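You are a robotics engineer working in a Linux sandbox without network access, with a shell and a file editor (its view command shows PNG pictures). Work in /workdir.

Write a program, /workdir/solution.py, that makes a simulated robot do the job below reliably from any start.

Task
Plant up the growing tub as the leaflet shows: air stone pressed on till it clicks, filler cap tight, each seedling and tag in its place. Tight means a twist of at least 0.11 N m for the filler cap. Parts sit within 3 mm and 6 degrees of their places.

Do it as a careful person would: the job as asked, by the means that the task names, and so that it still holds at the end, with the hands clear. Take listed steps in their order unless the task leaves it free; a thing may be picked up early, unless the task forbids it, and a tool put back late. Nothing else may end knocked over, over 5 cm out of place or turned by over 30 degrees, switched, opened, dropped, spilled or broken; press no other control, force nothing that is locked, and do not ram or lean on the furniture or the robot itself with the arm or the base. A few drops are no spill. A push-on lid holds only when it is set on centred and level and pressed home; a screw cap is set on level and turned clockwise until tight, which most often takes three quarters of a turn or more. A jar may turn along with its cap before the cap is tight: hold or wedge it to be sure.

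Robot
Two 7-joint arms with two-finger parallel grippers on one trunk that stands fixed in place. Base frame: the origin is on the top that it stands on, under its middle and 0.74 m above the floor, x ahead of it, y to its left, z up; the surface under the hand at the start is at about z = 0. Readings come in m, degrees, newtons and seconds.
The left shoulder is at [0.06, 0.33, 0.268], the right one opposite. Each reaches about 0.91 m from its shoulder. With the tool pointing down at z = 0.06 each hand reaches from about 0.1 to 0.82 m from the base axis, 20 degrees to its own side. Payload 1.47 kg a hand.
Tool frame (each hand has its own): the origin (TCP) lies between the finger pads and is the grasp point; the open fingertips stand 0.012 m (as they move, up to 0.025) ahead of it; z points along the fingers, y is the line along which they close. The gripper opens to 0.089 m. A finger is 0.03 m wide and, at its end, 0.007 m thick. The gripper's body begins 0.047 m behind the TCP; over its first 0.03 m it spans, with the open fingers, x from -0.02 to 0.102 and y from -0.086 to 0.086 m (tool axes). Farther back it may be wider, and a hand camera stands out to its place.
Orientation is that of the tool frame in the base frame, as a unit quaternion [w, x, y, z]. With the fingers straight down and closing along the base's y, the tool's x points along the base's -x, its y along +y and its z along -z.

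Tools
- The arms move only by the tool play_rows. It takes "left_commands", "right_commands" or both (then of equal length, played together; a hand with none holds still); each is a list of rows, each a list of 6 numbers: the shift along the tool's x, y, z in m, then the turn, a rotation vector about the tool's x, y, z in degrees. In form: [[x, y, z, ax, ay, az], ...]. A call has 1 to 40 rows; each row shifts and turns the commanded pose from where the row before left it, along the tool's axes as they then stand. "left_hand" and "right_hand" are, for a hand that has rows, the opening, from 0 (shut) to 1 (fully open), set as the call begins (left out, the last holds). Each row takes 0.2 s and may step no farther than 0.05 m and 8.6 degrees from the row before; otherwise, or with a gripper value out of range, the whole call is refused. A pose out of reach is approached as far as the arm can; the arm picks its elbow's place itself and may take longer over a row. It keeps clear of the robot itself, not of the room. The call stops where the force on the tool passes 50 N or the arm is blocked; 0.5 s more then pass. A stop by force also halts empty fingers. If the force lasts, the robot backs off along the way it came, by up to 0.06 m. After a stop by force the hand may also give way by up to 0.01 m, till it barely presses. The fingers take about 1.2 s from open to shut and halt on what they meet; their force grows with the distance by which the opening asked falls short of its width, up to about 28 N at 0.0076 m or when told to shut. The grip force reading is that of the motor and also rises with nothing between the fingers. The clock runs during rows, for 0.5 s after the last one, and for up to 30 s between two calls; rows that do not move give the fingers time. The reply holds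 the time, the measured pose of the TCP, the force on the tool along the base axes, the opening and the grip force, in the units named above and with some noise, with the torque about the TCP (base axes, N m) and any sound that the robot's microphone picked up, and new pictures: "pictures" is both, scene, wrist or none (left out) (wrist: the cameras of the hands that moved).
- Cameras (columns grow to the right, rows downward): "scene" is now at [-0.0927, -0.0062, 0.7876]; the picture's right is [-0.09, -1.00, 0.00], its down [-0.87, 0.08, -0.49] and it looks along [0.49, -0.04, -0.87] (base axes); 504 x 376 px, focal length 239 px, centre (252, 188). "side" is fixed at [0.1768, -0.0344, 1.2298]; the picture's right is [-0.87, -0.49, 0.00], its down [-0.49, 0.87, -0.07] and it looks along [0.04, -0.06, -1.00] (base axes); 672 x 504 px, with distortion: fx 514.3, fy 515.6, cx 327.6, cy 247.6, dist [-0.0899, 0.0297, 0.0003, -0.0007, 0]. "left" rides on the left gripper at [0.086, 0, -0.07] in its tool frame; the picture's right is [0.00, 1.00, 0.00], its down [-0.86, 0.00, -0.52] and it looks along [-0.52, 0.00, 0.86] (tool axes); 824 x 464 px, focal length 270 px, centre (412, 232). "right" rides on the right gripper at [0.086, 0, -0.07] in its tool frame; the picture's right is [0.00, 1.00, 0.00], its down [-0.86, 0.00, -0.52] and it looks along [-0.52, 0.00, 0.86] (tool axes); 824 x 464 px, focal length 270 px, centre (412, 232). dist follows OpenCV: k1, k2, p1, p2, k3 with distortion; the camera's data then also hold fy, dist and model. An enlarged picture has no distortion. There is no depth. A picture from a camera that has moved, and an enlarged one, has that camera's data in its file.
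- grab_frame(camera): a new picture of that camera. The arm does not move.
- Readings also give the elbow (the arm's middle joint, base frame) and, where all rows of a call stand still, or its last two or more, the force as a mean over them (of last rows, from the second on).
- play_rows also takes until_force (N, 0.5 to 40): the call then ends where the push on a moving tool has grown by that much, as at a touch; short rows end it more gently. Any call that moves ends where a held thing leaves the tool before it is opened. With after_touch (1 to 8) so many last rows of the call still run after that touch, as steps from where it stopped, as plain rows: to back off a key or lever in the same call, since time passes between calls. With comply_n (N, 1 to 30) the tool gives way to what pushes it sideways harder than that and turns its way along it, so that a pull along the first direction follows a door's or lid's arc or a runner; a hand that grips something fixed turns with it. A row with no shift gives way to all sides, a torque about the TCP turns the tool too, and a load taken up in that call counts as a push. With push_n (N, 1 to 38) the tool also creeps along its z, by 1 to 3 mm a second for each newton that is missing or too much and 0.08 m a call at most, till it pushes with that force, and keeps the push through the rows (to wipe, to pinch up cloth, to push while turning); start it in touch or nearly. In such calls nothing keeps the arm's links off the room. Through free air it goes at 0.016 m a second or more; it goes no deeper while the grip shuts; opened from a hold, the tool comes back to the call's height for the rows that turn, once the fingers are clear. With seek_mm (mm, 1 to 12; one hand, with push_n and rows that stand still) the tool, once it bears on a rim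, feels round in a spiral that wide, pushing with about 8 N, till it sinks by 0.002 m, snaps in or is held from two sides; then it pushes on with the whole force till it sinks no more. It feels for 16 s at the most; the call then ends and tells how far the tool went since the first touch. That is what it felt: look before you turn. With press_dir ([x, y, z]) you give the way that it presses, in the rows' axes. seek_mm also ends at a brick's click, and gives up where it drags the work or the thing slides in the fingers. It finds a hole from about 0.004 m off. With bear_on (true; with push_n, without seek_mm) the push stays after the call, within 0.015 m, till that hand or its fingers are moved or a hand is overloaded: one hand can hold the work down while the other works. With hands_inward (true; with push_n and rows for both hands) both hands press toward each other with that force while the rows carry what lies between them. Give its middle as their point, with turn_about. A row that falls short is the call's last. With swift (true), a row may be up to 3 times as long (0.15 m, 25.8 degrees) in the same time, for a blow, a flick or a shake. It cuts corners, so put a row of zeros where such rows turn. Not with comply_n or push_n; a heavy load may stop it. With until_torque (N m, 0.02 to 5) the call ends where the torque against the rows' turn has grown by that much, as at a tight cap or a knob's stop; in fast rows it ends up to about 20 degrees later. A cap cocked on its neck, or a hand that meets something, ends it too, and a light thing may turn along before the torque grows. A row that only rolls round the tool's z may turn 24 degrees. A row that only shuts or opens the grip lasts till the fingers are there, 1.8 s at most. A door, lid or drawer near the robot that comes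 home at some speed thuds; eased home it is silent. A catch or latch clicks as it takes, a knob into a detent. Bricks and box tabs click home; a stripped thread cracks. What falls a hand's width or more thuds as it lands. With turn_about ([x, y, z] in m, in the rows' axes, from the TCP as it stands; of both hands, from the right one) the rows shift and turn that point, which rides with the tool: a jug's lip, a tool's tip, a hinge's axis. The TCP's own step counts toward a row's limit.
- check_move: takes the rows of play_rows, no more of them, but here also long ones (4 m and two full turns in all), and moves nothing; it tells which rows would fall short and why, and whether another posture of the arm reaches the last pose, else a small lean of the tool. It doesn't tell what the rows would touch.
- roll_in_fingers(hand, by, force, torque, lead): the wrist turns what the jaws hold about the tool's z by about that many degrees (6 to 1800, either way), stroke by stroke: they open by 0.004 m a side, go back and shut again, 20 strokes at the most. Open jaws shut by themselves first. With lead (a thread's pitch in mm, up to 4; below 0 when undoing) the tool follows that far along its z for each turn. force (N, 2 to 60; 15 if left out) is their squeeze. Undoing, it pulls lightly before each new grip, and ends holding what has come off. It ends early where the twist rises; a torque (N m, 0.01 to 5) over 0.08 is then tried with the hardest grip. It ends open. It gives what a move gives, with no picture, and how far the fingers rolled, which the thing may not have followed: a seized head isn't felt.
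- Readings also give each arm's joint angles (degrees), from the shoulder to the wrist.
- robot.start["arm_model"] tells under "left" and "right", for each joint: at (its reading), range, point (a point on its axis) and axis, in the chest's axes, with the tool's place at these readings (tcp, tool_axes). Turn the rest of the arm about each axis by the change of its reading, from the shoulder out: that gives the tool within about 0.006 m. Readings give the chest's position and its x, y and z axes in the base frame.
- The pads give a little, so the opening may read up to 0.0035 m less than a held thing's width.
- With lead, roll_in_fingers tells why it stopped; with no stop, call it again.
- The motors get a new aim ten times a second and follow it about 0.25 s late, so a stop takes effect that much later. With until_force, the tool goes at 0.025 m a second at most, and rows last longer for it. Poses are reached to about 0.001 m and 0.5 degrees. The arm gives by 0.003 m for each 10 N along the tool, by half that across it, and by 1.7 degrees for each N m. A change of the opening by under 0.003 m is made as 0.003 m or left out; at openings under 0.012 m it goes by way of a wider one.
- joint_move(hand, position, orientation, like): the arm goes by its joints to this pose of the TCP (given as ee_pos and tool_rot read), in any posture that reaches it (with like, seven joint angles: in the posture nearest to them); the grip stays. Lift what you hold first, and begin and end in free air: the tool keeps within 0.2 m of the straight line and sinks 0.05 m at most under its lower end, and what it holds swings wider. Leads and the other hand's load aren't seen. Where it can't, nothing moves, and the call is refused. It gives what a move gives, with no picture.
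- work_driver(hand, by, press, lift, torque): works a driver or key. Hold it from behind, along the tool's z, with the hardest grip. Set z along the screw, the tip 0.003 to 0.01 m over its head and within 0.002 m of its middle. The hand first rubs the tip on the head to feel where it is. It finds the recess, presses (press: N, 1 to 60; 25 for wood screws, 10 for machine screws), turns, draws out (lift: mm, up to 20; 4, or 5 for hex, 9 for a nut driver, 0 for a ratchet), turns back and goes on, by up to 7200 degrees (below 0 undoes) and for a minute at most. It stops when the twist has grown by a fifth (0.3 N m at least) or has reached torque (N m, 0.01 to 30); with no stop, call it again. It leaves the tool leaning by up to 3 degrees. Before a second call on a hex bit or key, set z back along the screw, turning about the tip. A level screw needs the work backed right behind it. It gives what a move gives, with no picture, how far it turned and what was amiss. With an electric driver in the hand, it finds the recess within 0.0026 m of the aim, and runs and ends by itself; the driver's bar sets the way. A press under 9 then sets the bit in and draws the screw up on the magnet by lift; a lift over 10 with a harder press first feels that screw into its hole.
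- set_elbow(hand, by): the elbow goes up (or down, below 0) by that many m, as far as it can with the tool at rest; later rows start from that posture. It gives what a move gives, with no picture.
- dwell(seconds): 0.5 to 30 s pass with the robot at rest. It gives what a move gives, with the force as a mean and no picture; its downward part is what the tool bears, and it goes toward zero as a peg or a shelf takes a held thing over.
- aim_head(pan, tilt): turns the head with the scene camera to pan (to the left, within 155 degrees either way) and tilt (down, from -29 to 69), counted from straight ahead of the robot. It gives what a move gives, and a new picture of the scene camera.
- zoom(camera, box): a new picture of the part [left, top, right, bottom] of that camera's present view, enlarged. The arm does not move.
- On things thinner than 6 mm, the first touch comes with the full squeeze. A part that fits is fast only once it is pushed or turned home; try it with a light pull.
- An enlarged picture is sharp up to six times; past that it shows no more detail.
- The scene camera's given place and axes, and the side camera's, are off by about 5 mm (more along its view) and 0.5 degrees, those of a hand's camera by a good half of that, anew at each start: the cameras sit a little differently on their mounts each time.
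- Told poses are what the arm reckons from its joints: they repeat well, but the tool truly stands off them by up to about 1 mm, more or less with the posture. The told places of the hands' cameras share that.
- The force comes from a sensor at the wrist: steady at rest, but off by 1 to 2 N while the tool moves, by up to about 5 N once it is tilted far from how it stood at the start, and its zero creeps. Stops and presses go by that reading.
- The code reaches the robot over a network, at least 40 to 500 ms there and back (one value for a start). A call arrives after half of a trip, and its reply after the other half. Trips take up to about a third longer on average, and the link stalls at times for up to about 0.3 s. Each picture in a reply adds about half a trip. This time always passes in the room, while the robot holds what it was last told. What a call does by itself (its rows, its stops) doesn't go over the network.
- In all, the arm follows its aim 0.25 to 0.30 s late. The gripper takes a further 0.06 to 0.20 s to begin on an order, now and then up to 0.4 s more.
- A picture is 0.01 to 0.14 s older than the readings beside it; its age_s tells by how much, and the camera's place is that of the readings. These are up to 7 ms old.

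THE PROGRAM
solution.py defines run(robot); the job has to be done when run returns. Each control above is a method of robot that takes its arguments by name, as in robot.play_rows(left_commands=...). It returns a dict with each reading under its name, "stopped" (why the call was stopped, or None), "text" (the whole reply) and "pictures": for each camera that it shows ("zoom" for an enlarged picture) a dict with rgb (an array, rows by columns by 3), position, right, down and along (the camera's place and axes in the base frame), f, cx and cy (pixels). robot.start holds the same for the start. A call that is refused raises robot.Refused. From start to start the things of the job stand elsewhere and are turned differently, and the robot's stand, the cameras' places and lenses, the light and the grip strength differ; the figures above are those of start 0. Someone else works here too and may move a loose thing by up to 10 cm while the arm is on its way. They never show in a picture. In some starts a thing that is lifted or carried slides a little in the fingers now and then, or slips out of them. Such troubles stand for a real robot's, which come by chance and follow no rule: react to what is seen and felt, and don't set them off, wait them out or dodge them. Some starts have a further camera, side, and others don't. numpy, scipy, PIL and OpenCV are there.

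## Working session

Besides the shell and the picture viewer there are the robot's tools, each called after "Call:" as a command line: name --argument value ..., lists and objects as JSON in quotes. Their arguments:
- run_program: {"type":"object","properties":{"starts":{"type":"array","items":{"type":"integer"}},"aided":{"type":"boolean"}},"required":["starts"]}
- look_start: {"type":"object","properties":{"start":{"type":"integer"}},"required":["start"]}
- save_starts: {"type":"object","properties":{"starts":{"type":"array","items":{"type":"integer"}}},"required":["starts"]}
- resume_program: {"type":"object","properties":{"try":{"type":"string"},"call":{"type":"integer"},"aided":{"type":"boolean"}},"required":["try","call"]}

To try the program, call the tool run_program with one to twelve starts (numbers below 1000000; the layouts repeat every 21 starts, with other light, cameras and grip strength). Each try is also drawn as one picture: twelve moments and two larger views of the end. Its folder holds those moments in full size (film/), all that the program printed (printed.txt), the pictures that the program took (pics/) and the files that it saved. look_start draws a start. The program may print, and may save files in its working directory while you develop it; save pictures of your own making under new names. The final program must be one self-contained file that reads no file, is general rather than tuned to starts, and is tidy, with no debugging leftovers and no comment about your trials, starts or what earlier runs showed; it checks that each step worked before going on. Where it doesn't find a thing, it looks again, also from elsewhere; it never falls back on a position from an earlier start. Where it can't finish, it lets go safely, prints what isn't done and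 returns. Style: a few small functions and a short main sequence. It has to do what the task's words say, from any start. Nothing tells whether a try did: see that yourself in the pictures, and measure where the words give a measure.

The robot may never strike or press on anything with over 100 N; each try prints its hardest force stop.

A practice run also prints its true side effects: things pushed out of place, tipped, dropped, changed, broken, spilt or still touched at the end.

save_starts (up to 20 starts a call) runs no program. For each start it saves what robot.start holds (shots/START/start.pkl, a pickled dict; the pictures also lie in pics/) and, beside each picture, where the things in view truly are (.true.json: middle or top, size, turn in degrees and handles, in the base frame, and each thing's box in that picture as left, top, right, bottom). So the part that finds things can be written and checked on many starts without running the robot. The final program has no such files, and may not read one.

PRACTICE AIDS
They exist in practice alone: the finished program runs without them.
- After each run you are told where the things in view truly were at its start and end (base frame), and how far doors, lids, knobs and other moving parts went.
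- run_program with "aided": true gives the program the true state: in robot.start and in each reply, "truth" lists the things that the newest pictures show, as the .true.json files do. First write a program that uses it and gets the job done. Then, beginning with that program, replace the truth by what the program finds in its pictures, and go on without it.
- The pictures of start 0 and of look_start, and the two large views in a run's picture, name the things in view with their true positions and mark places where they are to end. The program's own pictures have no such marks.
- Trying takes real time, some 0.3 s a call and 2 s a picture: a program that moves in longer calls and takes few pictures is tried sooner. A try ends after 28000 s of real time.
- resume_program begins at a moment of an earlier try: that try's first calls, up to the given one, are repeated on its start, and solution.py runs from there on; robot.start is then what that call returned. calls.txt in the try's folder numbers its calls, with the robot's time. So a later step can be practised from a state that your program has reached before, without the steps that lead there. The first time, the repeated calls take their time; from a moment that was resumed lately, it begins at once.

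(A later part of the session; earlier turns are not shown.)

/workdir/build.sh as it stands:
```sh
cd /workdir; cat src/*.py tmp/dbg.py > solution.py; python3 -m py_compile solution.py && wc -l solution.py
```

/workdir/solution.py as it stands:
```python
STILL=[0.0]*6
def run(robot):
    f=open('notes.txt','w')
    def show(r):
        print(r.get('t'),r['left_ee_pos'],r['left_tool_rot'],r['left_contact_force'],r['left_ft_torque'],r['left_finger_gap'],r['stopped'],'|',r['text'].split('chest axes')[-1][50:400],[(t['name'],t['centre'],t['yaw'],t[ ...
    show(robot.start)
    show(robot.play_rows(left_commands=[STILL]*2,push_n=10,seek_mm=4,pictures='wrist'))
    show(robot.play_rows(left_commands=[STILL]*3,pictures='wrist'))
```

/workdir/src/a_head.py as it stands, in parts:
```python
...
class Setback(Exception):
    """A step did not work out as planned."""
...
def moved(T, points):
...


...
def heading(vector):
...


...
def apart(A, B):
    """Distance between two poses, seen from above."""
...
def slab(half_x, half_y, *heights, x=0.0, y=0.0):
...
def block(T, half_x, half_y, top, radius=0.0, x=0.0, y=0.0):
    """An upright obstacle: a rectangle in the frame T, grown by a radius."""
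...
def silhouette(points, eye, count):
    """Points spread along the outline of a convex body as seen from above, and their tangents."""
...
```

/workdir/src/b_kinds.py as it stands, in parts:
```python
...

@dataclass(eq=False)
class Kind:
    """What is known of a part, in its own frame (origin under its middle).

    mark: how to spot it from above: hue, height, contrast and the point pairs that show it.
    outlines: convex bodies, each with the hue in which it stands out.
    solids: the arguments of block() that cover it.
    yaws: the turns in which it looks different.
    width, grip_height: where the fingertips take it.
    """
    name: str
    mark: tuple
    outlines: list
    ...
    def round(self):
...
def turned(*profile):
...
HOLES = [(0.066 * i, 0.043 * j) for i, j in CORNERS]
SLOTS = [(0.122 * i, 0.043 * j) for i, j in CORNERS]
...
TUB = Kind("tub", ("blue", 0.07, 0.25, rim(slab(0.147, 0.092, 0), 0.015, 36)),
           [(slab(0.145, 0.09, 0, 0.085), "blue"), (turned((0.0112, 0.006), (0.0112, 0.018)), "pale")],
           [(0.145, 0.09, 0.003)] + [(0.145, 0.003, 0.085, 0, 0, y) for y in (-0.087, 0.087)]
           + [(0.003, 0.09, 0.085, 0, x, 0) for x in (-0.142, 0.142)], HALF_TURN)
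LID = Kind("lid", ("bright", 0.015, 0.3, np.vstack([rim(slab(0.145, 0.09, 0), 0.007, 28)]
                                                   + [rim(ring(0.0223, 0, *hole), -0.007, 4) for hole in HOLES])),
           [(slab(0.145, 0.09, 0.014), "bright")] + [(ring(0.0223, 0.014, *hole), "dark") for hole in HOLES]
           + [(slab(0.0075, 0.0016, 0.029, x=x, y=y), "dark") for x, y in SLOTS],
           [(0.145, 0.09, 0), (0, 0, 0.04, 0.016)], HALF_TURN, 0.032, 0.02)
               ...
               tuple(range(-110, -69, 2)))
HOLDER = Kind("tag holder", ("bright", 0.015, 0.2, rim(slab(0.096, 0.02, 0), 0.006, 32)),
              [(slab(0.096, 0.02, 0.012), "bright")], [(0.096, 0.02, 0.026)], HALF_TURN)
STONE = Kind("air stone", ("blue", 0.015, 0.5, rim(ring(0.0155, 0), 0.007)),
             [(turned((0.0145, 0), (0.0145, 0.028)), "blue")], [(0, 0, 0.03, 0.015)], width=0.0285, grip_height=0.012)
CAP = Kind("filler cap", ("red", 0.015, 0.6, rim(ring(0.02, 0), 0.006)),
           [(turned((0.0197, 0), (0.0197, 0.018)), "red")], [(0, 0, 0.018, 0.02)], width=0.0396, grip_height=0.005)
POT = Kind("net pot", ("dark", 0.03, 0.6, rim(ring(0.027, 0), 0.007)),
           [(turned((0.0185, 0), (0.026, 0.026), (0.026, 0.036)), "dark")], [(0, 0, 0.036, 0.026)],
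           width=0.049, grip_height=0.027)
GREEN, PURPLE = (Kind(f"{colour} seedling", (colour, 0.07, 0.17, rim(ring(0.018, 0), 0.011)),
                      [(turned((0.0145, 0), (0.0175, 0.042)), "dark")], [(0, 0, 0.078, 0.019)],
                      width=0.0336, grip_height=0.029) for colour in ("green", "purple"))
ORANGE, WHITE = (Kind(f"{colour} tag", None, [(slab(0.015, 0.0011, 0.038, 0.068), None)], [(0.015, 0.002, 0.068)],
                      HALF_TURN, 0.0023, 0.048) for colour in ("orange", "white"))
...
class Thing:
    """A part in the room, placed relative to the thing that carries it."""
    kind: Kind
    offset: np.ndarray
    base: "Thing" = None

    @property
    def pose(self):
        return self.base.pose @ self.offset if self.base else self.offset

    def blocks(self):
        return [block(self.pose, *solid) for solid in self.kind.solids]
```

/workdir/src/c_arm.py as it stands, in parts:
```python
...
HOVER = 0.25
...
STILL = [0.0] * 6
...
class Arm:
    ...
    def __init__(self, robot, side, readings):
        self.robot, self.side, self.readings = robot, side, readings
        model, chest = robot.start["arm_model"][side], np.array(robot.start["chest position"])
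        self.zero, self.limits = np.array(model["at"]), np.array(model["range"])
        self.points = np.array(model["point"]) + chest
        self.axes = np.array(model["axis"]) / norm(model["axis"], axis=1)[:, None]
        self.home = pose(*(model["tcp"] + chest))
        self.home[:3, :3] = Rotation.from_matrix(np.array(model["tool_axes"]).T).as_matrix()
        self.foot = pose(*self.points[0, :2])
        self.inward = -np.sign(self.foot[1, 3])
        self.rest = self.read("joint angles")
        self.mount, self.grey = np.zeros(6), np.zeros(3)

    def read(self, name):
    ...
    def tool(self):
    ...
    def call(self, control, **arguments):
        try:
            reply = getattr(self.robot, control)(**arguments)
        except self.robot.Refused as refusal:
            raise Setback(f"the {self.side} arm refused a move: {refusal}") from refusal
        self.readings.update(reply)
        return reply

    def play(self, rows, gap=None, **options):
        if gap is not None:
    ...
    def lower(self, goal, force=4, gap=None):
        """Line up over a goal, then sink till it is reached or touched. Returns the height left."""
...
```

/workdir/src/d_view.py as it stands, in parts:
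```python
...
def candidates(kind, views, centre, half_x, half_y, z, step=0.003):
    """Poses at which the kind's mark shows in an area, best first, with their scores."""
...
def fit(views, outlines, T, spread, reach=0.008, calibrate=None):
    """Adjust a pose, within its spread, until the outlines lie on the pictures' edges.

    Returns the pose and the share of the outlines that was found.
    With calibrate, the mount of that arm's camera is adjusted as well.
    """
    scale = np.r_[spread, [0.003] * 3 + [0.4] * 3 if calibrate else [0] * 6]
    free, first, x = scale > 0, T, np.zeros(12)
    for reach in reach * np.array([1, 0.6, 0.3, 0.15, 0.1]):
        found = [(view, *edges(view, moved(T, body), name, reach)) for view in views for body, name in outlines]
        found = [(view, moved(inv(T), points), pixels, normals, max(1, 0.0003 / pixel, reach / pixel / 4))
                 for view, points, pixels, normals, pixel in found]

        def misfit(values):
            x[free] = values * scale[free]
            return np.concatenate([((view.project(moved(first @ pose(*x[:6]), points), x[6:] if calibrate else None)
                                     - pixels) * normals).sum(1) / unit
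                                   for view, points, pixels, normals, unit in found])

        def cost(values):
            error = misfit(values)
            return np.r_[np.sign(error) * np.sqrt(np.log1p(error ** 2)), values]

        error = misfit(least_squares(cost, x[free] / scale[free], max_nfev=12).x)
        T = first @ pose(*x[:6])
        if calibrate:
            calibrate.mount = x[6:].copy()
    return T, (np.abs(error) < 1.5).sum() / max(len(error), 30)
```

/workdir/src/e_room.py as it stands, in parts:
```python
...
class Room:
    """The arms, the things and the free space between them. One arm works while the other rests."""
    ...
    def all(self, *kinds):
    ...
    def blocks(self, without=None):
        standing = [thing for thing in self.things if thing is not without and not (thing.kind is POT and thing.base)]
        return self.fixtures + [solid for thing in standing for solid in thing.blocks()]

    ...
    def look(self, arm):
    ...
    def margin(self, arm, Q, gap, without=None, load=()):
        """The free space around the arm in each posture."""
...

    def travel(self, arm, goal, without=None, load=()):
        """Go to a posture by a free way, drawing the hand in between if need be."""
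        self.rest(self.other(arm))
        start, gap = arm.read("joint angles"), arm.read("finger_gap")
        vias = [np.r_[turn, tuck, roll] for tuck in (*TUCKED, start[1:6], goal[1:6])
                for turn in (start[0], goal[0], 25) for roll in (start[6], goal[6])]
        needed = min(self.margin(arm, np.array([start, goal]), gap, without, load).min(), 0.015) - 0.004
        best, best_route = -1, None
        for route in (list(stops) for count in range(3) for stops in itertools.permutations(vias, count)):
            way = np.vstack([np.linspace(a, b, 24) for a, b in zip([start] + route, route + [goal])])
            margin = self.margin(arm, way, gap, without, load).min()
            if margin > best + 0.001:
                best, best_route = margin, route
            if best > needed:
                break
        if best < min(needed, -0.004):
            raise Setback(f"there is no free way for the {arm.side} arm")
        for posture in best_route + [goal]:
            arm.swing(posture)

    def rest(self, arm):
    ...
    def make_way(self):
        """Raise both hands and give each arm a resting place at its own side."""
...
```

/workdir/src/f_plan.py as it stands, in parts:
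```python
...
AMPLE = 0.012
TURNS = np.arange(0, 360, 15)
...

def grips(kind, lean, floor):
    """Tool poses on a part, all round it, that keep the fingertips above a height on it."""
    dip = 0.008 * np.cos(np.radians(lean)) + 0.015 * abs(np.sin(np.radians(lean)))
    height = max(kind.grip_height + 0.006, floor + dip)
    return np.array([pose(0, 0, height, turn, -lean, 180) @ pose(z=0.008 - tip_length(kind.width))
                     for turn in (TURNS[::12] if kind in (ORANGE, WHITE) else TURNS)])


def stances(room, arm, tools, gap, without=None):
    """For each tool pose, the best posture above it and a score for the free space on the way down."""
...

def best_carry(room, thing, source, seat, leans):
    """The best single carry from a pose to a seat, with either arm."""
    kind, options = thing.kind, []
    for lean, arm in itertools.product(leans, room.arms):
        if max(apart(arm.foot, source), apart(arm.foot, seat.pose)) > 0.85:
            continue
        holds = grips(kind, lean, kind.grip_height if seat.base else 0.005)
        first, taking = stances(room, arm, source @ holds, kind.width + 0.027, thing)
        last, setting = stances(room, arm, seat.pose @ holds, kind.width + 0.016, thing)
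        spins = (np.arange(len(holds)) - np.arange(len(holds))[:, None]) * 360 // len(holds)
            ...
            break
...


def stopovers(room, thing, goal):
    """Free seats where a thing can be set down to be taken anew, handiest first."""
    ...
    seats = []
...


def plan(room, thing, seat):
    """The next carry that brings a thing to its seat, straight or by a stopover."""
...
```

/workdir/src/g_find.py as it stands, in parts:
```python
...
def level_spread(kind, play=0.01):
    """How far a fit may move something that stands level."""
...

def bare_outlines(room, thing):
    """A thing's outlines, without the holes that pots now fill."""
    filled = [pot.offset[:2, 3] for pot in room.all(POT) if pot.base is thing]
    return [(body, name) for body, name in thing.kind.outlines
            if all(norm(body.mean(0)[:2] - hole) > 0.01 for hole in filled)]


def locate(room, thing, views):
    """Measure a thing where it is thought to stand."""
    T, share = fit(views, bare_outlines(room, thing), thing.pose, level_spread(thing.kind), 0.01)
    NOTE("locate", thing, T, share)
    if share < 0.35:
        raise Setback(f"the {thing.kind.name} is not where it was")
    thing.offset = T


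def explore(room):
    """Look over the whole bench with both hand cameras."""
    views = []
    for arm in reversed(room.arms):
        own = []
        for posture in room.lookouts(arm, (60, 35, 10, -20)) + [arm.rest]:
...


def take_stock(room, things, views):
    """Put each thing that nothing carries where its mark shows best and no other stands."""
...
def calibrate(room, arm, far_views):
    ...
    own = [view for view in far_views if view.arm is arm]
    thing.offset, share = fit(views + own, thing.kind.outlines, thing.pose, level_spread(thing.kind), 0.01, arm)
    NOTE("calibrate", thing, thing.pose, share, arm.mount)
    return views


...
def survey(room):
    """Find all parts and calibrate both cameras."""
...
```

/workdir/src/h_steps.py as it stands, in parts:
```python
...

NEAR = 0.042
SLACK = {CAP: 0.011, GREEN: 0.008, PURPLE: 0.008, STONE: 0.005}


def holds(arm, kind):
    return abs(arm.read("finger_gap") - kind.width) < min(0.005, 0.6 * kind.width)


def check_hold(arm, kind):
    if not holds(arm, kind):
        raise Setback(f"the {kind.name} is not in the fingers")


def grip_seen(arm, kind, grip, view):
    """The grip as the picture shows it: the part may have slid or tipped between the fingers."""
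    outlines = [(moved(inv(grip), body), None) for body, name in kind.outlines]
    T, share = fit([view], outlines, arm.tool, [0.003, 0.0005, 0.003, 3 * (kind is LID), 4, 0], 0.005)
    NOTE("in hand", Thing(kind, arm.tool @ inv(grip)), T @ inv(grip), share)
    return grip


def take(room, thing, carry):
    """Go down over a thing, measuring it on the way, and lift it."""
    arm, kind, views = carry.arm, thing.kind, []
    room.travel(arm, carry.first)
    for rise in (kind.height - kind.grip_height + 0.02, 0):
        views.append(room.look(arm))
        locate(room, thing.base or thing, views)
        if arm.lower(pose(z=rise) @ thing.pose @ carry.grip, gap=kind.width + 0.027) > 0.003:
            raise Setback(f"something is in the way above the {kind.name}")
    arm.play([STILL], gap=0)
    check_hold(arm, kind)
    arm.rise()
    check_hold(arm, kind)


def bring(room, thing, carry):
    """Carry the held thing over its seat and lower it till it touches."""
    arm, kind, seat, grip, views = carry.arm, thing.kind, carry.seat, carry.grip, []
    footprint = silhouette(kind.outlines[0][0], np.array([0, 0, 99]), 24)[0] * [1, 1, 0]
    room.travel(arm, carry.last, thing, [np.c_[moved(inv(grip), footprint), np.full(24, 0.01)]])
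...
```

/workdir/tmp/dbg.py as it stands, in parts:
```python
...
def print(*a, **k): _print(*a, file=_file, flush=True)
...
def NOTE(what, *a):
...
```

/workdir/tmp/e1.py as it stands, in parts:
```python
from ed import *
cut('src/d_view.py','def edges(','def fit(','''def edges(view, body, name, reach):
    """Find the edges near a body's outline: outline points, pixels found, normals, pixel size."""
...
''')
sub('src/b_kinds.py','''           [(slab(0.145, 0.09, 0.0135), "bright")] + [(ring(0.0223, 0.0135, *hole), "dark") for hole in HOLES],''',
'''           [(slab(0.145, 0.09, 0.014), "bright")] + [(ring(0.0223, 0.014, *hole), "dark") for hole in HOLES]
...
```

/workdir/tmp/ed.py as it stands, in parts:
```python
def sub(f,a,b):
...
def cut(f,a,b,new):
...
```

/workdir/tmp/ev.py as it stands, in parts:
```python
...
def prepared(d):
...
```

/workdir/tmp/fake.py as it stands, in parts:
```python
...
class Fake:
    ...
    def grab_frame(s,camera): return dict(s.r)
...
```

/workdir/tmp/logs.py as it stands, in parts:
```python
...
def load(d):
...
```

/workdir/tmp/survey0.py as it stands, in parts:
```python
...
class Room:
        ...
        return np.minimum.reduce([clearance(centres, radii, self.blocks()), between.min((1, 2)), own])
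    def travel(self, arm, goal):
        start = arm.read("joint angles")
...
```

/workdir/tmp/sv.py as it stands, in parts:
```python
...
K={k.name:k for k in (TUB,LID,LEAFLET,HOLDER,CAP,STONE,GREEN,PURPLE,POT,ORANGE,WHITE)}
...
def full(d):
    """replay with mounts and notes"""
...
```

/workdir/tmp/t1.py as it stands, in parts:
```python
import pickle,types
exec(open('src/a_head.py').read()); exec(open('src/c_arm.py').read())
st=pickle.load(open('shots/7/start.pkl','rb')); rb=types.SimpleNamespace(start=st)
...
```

```bash
cd /workdir/tmp && cat > e2.py <<'E'
from ed import *
sub('src/b_kinds.py','[(slab(0.145, 0.09, 0, 0.085), "blue")','[(slab(0.145, 0.09, 0, 0.084), "blue")')
sub('src/b_kinds.py','''rim(slab(0.096, 0.02, 0), 0.006, 32)),
              [(slab(0.096, 0.02, 0.012), "bright")], [(0.096, 0.02, 0.026)]''','''rim(slab(0.094, 0.0215, 0), 0.006, 32)),
              [(slab(0.094, 0.0215, 0.012), "bright")], [(0.094, 0.0215, 0.028)]''')
sub('src/b_kinds.py','turned((0.0185, 0), (0.026, 0.026), (0.026, 0.036))','turned((0.0172, 0), (0.0245, 0.026), (0.0245, 0.036))')
sub('src/b_kinds.py','turned((0.0145, 0), (0.0175, 0.042))','turned((0.0142, 0), (0.0172, 0.042))')
sub('src/b_kinds.py','width=0.0336, grip_height=0.029)','width=0.0336, grip_height=0.032)')
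sub('src/b_kinds.py','''[(slab(0.015, 0.0011, 0.038, 0.068), None)], [(0.015, 0.002, 0.068)],''','''[(np.vstack([slab(0.007, 0.0011, 0), slab(0.015, 0.0011, 0.038, 0.068)]), None)], [(0.015, 0.002, 0.068)],''')
sub('src/b_kinds.py','''    base: "Thing" = None

''','''    base: "Thing" = None
    held: bool = False

''')
sub('src/b_kinds.py','''        return [block(self.pose, *solid) for solid in self.kind.solids]''','''        sunk = self.kind is POT and self.base
        return [] if self.held or sunk else [block(self.pose, *solid) for solid in self.kind.solids]''')
sub('src/d_view.py','''    Returns the pose and the share of the outlines that was found.''','''    Returns the pose and, for each view, the share of the outlines that was found.''')
sub('src/d_view.py','''    return T, (np.abs(error) < 1.5).sum() / max(len(error), 30)''','''    hits = np.split(np.abs(error) < 1.5, np.cumsum([len(entry[1]) for entry in found])[:-1])
    shares = np.reshape([hit.mean() if len(hit) > 10 else np.nan for hit in hits], (len(views), -1))
    return T, np.nan_to_num(np.nanmean(shares, 1))''')
sub('src/c_arm.py','''        self.mount, self.grey = np.zeros(6), np.zeros(3)''','''        self.mount, self.grey, self.load = np.zeros(6), np.zeros(3), []''')
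sub('src/c_arm.py','''        self.readings.update(reply)
''','''        self.readings.update(reply)
        if "left the tool" in str(reply.get("stopped")):
            raise Setback(f"something slipped out of the {self.side} hand")
''')
sub('src/e_room.py','''        standing = [thing for thing in self.things if thing is not without and not (thing.kind is POT and thing.base)]
        return self.fixtures + [solid for thing in standing for solid in thing.blocks()]''','''        return self.fixtures + [solid for thing in self.things if thing is not without for solid in thing.blocks()]''')
sub('src/e_room.py','def travel(self, arm, goal, without=None, load=()):','def travel(self, arm, goal):')
sub('src/e_room.py','np.array([start, goal]), gap, without, load)','np.array([start, goal]), gap, load=arm.load)')
sub('src/e_room.py','self.margin(arm, way, gap, without, load)','self.margin(arm, way, gap, load=arm.load)')
cut('src/f_plan.py','@dataclass','def grips','''@dataclass
class Carry:
    """One way to take a thing to a seat: the grip in the thing's frame and the postures above both ends."""
    score: float
    arm: Arm
    grip: np.ndarray
    first: np.ndarray
    last: np.ndarray
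    seat: Thing


''')
cut('src/f_plan.py','def best_carry','def stopovers','''def settings(room, thing, arm, holds, seat):
    """For each grip: the best way round for the thing in its seat, the posture above it and its score."""
    turns = TURNS if thing.kind.round else TURNS[::12]
    seats = [replace(seat, offset=seat.offset @ pose(yaw=turn)) for turn in turns]
    tools = np.array([turned_seat.pose @ grip for grip in holds for turned_seat in seats])
    postures, scores = stances(room, arm, tools, thing.kind.width + 0.016, thing)
    best = scores.reshape(len(holds), -1).argmax(1) + len(seats) * np.arange(len(holds))
    return [(seats[i % len(seats)], postures[i], scores[i]) for i in best]


def best_carry(room, thing, source, seat, leans):
    """The best single carry from a pose to a seat, with either arm."""
    kind, options = thing.kind, []
    for lean, arm in itertools.product(leans, room.arms):
        if max(apart(arm.foot, source), apart(arm.foot, seat.pose)) > 0.85:
            continue
        holds, cost = grips(kind, lean, kind.grip_height if seat.base else 0.005), 1e-3 * abs(lean) ** 0.4
        first, taking = stances(room, arm, source @ holds, kind.width + 0.027, thing)
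        picks = np.argsort(-taking)[:1 if kind.round else None]
        for i, (turned_seat, last, setting) in zip(picks, settings(room, thing, arm, holds[picks], seat)):
            score = min(taking[i], setting) + 0.1 * (taking[i] + setting) - cost
            options.append(Carry(score, arm, holds[i], first[i], last, turned_seat))
        if max(carry.score for carry in options) > AMPLE - cost:
            break
    return max(options, key=lambda carry: carry.score, default=None)


''')
cut('src/g_find.py','def bare_outlines','def explore','''def bare_outlines(room, thing):
    """A thing's outlines, less those that its seated parts cover, and with the air stone on its barb."""
    parts = [part for part in room.things if part.base is thing]
    outlines = thing.kind.outlines[:1] + [(body, name) for body, name in thing.kind.outlines[1:] if all(
        norm(body.mean(0)[:2] - part.offset[:2, 3]) > 0.01 for part in parts)]
    return outlines + [(moved(part.offset, STONE.outlines[0][0]), None) for part in parts if part.kind is STONE]


def locate(room, thing, views):
    """Measure a thing where it is thought to stand. The last view has to show it."""
    T, shares = fit(views, bare_outlines(room, thing), thing.pose, level_spread(thing.kind), 0.01)
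    NOTE("locate", thing, T, shares)
    if shares[-1] < 0.4:
        raise Setback(f"the {thing.kind.name} is not where it was")
    thing.offset = T


''')
sub('src/g_find.py','''    """Look over the whole bench with both hand cameras."""
    views = []
    for arm in reversed(room.arms):
''','''    """Look over the bench with the camera of each empty hand."""
    views = []
    for arm in [arm for arm in reversed(room.arms) if not arm.load]:
''')
sub('src/g_find.py','''    thing.offset, share = fit(views + own, thing.kind.outlines, thing.pose, level_spread(thing.kind), 0.01, arm)
    NOTE("calibrate", thing, thing.pose, share, arm.mount)
''','''    thing.offset, shares = fit(own + views, thing.kind.outlines, thing.pose, level_spread(thing.kind), 0.01, arm)
    NOTE("calibrate", thing, thing.pose, shares.round(2), arm.mount)
    if shares[-len(views):].min() < 0.4:
        raise Setback(f"the {thing.kind.name} did not stay where it was")
''')
cut('src/h_steps.py','NEAR = ',None,'''NEAR = 0.042
TOUCH = {CAP: 0.007, GREEN: 0.002, PURPLE: 0.002, STONE: 0.003}


def holds(arm, kind):
    return abs(arm.read("finger_gap") - kind.width) < min(0.005, 0.6 * kind.width)


def check_hold(arm, kind):
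    if not holds(arm, kind):
        raise Setback(f"the {kind.name} is not in the fingers")


def grip_seen(arm, kind, grip, view):
    """The grip as the picture shows it: the part may have slid between the fingers."""
    outlines = [(moved(inv(grip), body), None) for body, name in kind.outlines]
    play = 0 if kind in (ORANGE, WHITE) else 0.002
    T, shares = fit([view], outlines, arm.tool, [play, 0.001, play, 2 * (kind is LID), 2 * (kind is LID), 0], 0.006)
    NOTE("in hand", Thing(kind, arm.tool @ inv(grip)), T @ inv(grip), shares)
    return grip @ inv(T) @ arm.tool if shares[0] > 0.7 else grip


def take(room, thing, carry):
    """Go down over a thing, measuring it on the way, and lift it."""
    arm, kind, views = carry.arm, thing.kind, []
    room.travel(arm, carry.first)
    for rise in (kind.height - kind.grip_height + 0.02, 0):
        views.append(room.look(arm))
        locate(room, thing.base or thing, views)
        if arm.lower(pose(z=rise) @ thing.pose @ carry.grip, gap=kind.width + 0.027) > 0.003:
            raise Setback(f"something is in the way above the {kind.name}")
    arm.play([STILL], gap=0)
    check_hold(arm, kind)
    footprint = silhouette(kind.outlines[0][0], np.array([0, 0, 99]), 24)[0] * [1, 1, 0]
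    arm.load = [np.c_[moved(inv(carry.grip), footprint), np.full(24, 0.01)]]
    thing.offset, thing.base, thing.held = thing.pose, None, True


def bring(room, thing, carry):
    """Carry the held thing over its seat and let it down, feeling for the way in if it catches."""
    arm, kind, seat, views = carry.arm, thing.kind, carry.seat, []
    arm.rise()
    room.travel(arm, carry.last)
    for rise in (NEAR, -0.006):
        check_hold(arm, kind)
        views.append(room.look(arm))
        if seat.base and kind is not LID:
            locate(room, seat.base, views)
        goal = seat.pose @ grip_seen(arm, kind, carry.grip, views[-1])
        arm.lower(pose(z=rise) @ goal, 2 if kind in (ORANGE, WHITE) else 4)
    NOTE("short", seat, arm.tool @ inv(goal) @ seat.pose)
    expected = goal[2, 3] + TOUCH.get(kind, 0)
    if seat.base and (kind is LID or arm.tool[2, 3] > expected + 0.0025):
        arm.play([STILL] * 2, push_n=10, seek_mm=4)
        NOTE("short", seat, arm.tool @ inv(goal) @ seat.pose)
    check_hold(arm, kind)
    if not -0.005 - TOUCH.get(kind, 0) < arm.tool[2, 3] - expected < 0.005:
        raise Setback(f"the {kind.name} does not go down into its place")


def press_home(arm):
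    for force in (22, 32):
        if "heard: snap" in arm.play([STILL] * 12, push_n=force)["text"]:
            return
    raise Setback("the air stone did not click")


def screw_tight(arm):
    rolled = 0
    for _ in range(3):
        reply = arm.call("roll_in_fingers", hand=arm.side, by=900, force=20, torque=0.2, lead=3)
        rolled += float(reply["fingers rolled"])
        NOTE("rolled", rolled, arm.tool[2, 3] * 1000)
        if "torque asked for" in reply["text"]:
            return
    raise Setback("the filler cap did not get tight")


def check_seat(room, arm, thing):
    """Look whether a thing sits where it was put."""
    view, kind, seat = room.look(arm), thing.kind, replace(thing)
    if kind is LID and seat.base:
        T, shares = fit([view], kind.outlines, thing.pose, [0.01, 0.01, 0.005, 4, 2, 2], 0.008)
        NOTE("check", thing, T, shares)
        tub = seat.base
        thing.offset, thing.base = seat.pose @ pose(yaw=heading(seat.offset[:3, 0])), None
        tub.offset, tub.base = pose(z=-seat.offset[2, 3]), thing
        return
    if seat.base:
        locate(room, seat.base, [view])
    body = kind.outlines[0][0]
    T, shares = fit([view], [(body[body[:, 2] > 0.014 - seat.offset[2, 3]] if seat.base and kind is not STONE else body, None)], thing.pose, level_spread(kind, 0.003), 0.005)
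    marks = candidates(kind, [view], thing.pose[:2, 3], 0.012, 0.012, thing.pose[2, 3], 0.002) if kind.mark else []
    NOTE("check", thing, T, shares, *[np.r_[m[0], m[1][:2, 3] - thing.pose[:2, 3]] for m in marks[:1]])


def let_go(arm):
    arm.load = []
    arm.play([STILL] * 2, gap=arm.read("finger_gap") + 0.016)
    arm.rise()


def deliver(room, thing, carry):
    """Bring the held thing to its seat; failing that, find the seat anew, and at last set the thing aside."""
    arm, kind = carry.arm, thing.kind
    for retreat in (carry.seat, None, None):
        try:
            bring(room, thing, carry)
            if kind is STONE and carry.seat.base:
                press_home(arm)
            return carry.seat
        except Setback as setback:
            print("   deliver:", setback)
            check_hold(arm, kind)
            arm.rise()
        if carry.seat.base:
            take_stock(room, [carry.seat.base], explore(room))
        seats = [retreat] if retreat else stopovers(room, thing, thing.pose)
        seat, last, score = max((settings(room, thing, arm, [carry.grip], seat)[0] for seat in seats),
                                key=lambda setting: setting[2])
        carry = replace(carry, seat=seat, last=last)
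    raise Setback(f"the {kind.name} can't be set down")


def transfer(room, thing, carry):
    """Carry out one carry. Returns where the thing was put."""
    arm, kind = carry.arm, thing.kind
    if kind is LID and carry.seat.base:
        room.travel(arm, carry.last)
        locate(room, carry.seat.base, [room.look(arm)])
    take(room, thing, carry)
    seat = deliver(room, thing, carry)
    thing.offset, thing.base, thing.held = seat.offset, seat.base, False
    if kind is CAP and seat.base:
        screw_tight(arm)
    let_go(arm)
    check_seat(room, arm, thing)


def regroup(room):
    """Let go, and find everything anew."""
    for arm in room.arms:
        if arm.load or arm.tool[2, 3] < HOVER - 0.01:
            let_go(arm)
    for thing in room.things:
        thing.held = False
    views = explore(room)
    for t in REC.seen.values():
        if t["tilt"] > 5: print("   TILTED", t)
    take_stock(room, room.things, views)


def fill(room, seat, done):
    for _ in range(5):
        try:
            spare = [thing for thing in room.all(seat.kind) if thing not in done]
            thing = min(spare, key=lambda thing: apart(thing.pose, seat.pose))
            carry = plan(room, thing, seat)
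            NOTE("CARRY", thing.kind.name, carry.arm.side, np.degrees(np.arcsin(carry.grip[2, 0])), carry.score * 1000)
            transfer(room, thing, carry)
            if apart(thing.pose, seat.pose) < 0.001:
                return done.append(thing)
        except Setback as setback:
            print("SETBACK", setback)
            regroup(room)
    raise Setback(f"the {seat.kind.name} is not in its place")


def seats(room):
    """The leaflet's steps, in order. The lid's frame has the air tube at +y once it is on."""
    tub, lid = room.all(TUB, LID)
    return ([Thing(STONE, pose(z=0.018), tub), Thing(LID, pose(z=0.075), tub), Thing(CAP, pose(z=0.025), lid)]
            + [Thing(POT, pose(x, y, -0.012), lid) for x, y in HOLES]
            + [Thing(PURPLE if y > 0 else GREEN, pose(x, y, -0.009), lid) for x, y in HOLES]
            + [Thing(ORANGE if x > 0 else WHITE, pose(x, y, 0.014), lid) for x, y in SLOTS])


def run(robot):
    room = Room(robot)
    room.make_way()
    try:
        survey(room)
    except Setback as setback:
        print("SETBACK", setback)
        survey(room)
    done = []
    for seat in seats(room):
        fill(room, seat, done)
    for arm in room.arms:
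        room.rest(arm)
    REC.grab_frame(camera="scene")
''')
E
python3 e2.py; cd ..; sh build.sh; cat tmp/fake.py tmp/pl2.py; python3 - <<'E'
import sys; sys.path.insert(0,'/workdir/tmp')
import pickle
L=pickle.load(open('/workdir/runs/018_start6/log.pkl','rb')); print(L[321][2].keys(), repr(L[321][2]['fingers rolled']), L[321][2]['stopped'])
E
```

```text
1034 solution.py
import pickle, numpy as np
from scipy.spatial.transform import Rotation
class Fake:
    """kinematic stand-in, no pictures"""
    class Refused(Exception): pass
    def __init__(s, n, Arm):
        s.start=pickle.load(open(f'/workdir/shots/{n}/start.pkl','rb')); s.r=dict(s.start); s.r['pictures']={}
        s.arm={h:Arm(s,h,s.r) for h in('left','right')}; s.n=0
    def set(s,h,q):
        T=s.arm[h].forward(np.array(q,float)[None])[0][0]
        s.r[h+'_joint angles']=list(q); s.r[h+'_ee_pos']=list(T[:3,3]); s.r[h+'_tool_rot']=list(np.roll(Rotation.from_matrix(T[:3,:3]).as_quat(),1)); s.n+=1
        return dict(s.r)
    def joint_move(s,hand,position,orientation,like): return s.set(hand,like)
    def grab_frame(s,camera): return dict(s.r)
    def play_rows(s,**kw):
        for h in('left','right'):
            if h+'_hand' in kw: s.r[h+'_finger_gap']=kw[h+'_hand']*.089
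            if h+'_commands' in kw:
                a=s.arm[h]; T=a.tool; q=a.read('joint angles')
                for row in kw[h+'_commands']:
                    D=np.eye(4); D[:3,3]=row[:3]; D[:3,:3]=Rotation.from_rotvec(row[3:],True).as_matrix(); T=T@D
                q,ok=a.inverse(T[None],q[None])
                if not ok[0]: print('FAKE: short',h,T[:3,3])
                s.set(h,q[0])
        return dict(s.r)
from sv import *
from fake import Fake
LAY=pickle.load(open('layouts.pkl','rb')); K={k.name:k for k in (TUB,LID,LEAFLET,HOLDER,CAP,STONE,GREEN,PURPLE,POT,ORANGE,WHITE)}
def setup(s):
    rb=Fake(s,Arm); room=Room(rb); room.make_way(); room.unexplored=[]
    for n,T,b in LAY[s]: room.things.append(Thing(K[n],T,room.things[b] if b is not None else None))
    return rb,room
def jobs(room):
    tub,lid=room.all(TUB,LID)
    return ([Thing(STONE,pose(z=.018),tub),Thing(LID,pose(z=.075),tub),Thing(CAP,pose(z=.025),lid)]+[Thing(POT,pose(*h,-.012),lid) for h in HOLES]
      +[Thing(PURPLE if (tub.pose@pose(*h))[0,3]*0+h[1]>0 else GREEN,pose(*h,-.009),lid) for h in HOLES]+[Thing(ORANGE if h[0]>0 else WHITE,pose(*h,.014),lid) for h in SLOTS])
if __name__=='__main__':
  for s in map(int,sys.argv[1:]):
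    t0=time.time(); rb,room=setup(s); out=f'{s}:'; done=[]
    for seat in jobs(room):
        th=min([t for t in room.all(seat.kind) if t not in done],key=lambda t:apart(t.pose,seat.pose)); out+=' '+seat.kind.name[:3]
        for _ in range(3):
            try:
                c=plan(room,th,seat); lean=round(np.degrees(np.arcsin(c.grip[2,0])))
                out+=f'[{c.arm.side[0]}{lean or ""} {c.score*1e3:.0f}]'
                room.travel(c.arm,c.first); room.travel(c.arm,c.last,th)
            except Setback as e: out+='FAIL '+str(e)+str([c.arm.read('joint angles').round(),c.first.round(),c.last.round()]); break
            th.offset,th.base=c.seat.offset,c.seat.base
            if apart(th.pose,seat.pose)<.001: break
        th.offset,th.base=seat.offset,seat.base; done.append(th)
    print(out,rb.n,f'{time.time()-t0:.0f}s',flush=True)
dict_keys(['stopped', 'text', 't', 'left_ee_pos', 'left_tool_rot', 'left_contact_force', 'left_mean force', 'left_ft_torque', 'left_finger_gap', 'left_grip_force', 'left_joint angles', 'left_elbow', 'right_ee_pos', 'right_tool_rot', 'right_contact_force', 'right_mean force', 'right_ft_torque', 'right_finger_gap', 'right_grip_force', 'right_joint angles', 'right_elbow', 'chest position', 'chest axes', 'head pan, tilt', 'fingers rolled', 'strokes', 'truth', 'pictures']) 715.0 the twist at the wrist rose to the torque asked for
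```

```bash
cd /workdir && sed -i 's/^warnings.simplefilter(.ignore.)$/warnings.simplefilter("ignore"); np.set_printoptions(linewidth=400, suppress=True)/' tmp/dbg.py && sed -i 's/room.travel(c.arm,c.last,th)/th.held=True; room.travel(c.arm,c.last); th.held=False/' tmp/pl2.py && sh build.sh && (python3 -m pyflakes solution.py 2>&1 | head); cd tmp && (python3 pl2.py 4 7 & python3 pl2.py 6 15; wait) && cat > t1.py <<'E'
from ev import *
import types
room,V,L,N=prepared('018_start6')
def note(i,n,w=None): return [P for j,x,m,P,T in N if j==i and m==n][0]
import sv
sv.NOTE=lambda w,th,T,*a: print(w,th.kind.name,(T-th.pose)[:3,3]*1e3,*[np.round(x,3).tolist() for x in a])
lid=Thing(LID,note(324,'lid')); room.things=[lid]
for i,n in ((324,'filler cap'),(345,'net pot'),(453,'purple seedling'),(475,'green seedling')):
  for j in (i,i-9):
    P=note(i,n); th=Thing(K[n],inv(lid.pose)@P,lid); room.things=[lid,th]; room.look=lambda arm: V[j if j==i else {324:315,345:336,453:431,475:453}[i]]
    check_seat(room,None,th)
v=V[466]; P=note(466,'green seedling'); g=inv(P)@v.tool; print(grip_seen(types.SimpleNamespace(tool=v.tool),GREEN,g,v)-g)
E
python3 t1.py
```

```text
1034 solution.py
python3.13: No module named pyflakes
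4: air[l 9] lid[l 14] fil[l 13] net[l 14] net[r-42 6][l 14] net[r 14] net[r 11] pur[r 11] gre[l 14] pur[r 14] gre[r 14] ora[r 14] ora[r 13] whi[r 14] whi[l-24 8] 45 13s
7: air[r-12 4][l 7] lid[l 12] fil[l 11] net[r12 10] net[r 14] net[r-12 7] net[r 13] pur[r12 10] gre[r 14] pur[r-12 9] gre[r 14] ora[r 14] ora[r 14] whi[r12 10] whi[r 14] 40 18s
6: air[l-36 10][r 14] lid[l 14] fil[l-24 9][l 13] net[l 13] net[r 14] net[r 14] net[r-42 -2][r 14] pur[r12 7] gre[l 14] pur[r-12 9] gre[l 14] ora[r 14] ora[r 13] whi[r 14] whi[r 13] 47 32s
15: air[r-12 11][r 14] lid[l 14] fil[l 13] net[r 14] net[r-12 9] net[r 14] net[r-36 10][r 14] pur[l 14] gre[r-12 10] pur[r 14] gre[r24 7][l 13] ora[r 13] ora[r 14] whi[r 13] whi[r 14] 50 23s
locate lid [-1.3  1.4  0. ] [0.993]
check filler cap [ 0.7 -0.6  0. ] [0.983]
locate lid [ 1.  -0.9  0. ] [0.923]
check filler cap [-5.1  3.9  0. ] [0.31]
locate lid [-0.6  0.7  0. ] [1.0]
check net pot [ 1.3 -1.2  0. ] [0.551]
locate lid [-0.1  0.   0. ] [0.986]
check net pot [-3.   1.8  0. ] [0.348]
locate lid [ 1.2 -0.2  0. ] [0.74]
check purple seedling [-0.3  1.1  0. ] [0.833]
locate lid [-0.9 -0.2  0. ] [0.73]
check purple seedling [-1.4 -9.5  0. ] [0.719]
locate lid [0.6 0.3 0. ] [0.703]
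check green seedling [ 0.5 -1.6  0. ] [0.812]
locate lid [ 0.2 -0.1  0. ] [0.722]
check green seedling [ 0.7 -2.9  0. ] [0.729]
in hand green seedling [ 0.4 -0.5  1.3] [0.844]
[[ 0.  0. -0.  0.]
 [-0.  0. -0.  0.]
 [ 0.  0.  0. -0.]
 [ 0.  0.  0.  0.]]
```

```bash
cd /workdir && sed -i 's/thing.pose\[:2, 3\], 0.012, 0.012, thing/thing.pose[:2, 3], 0.045, 0.045, thing/' src/h_steps.py && sh build.sh && df -h /workdir | tail -1 && du -sh runs
```

```text
1034 solution.py
/dev/vda        252G  2.7G   79G   4% /
1.1G	runs
```

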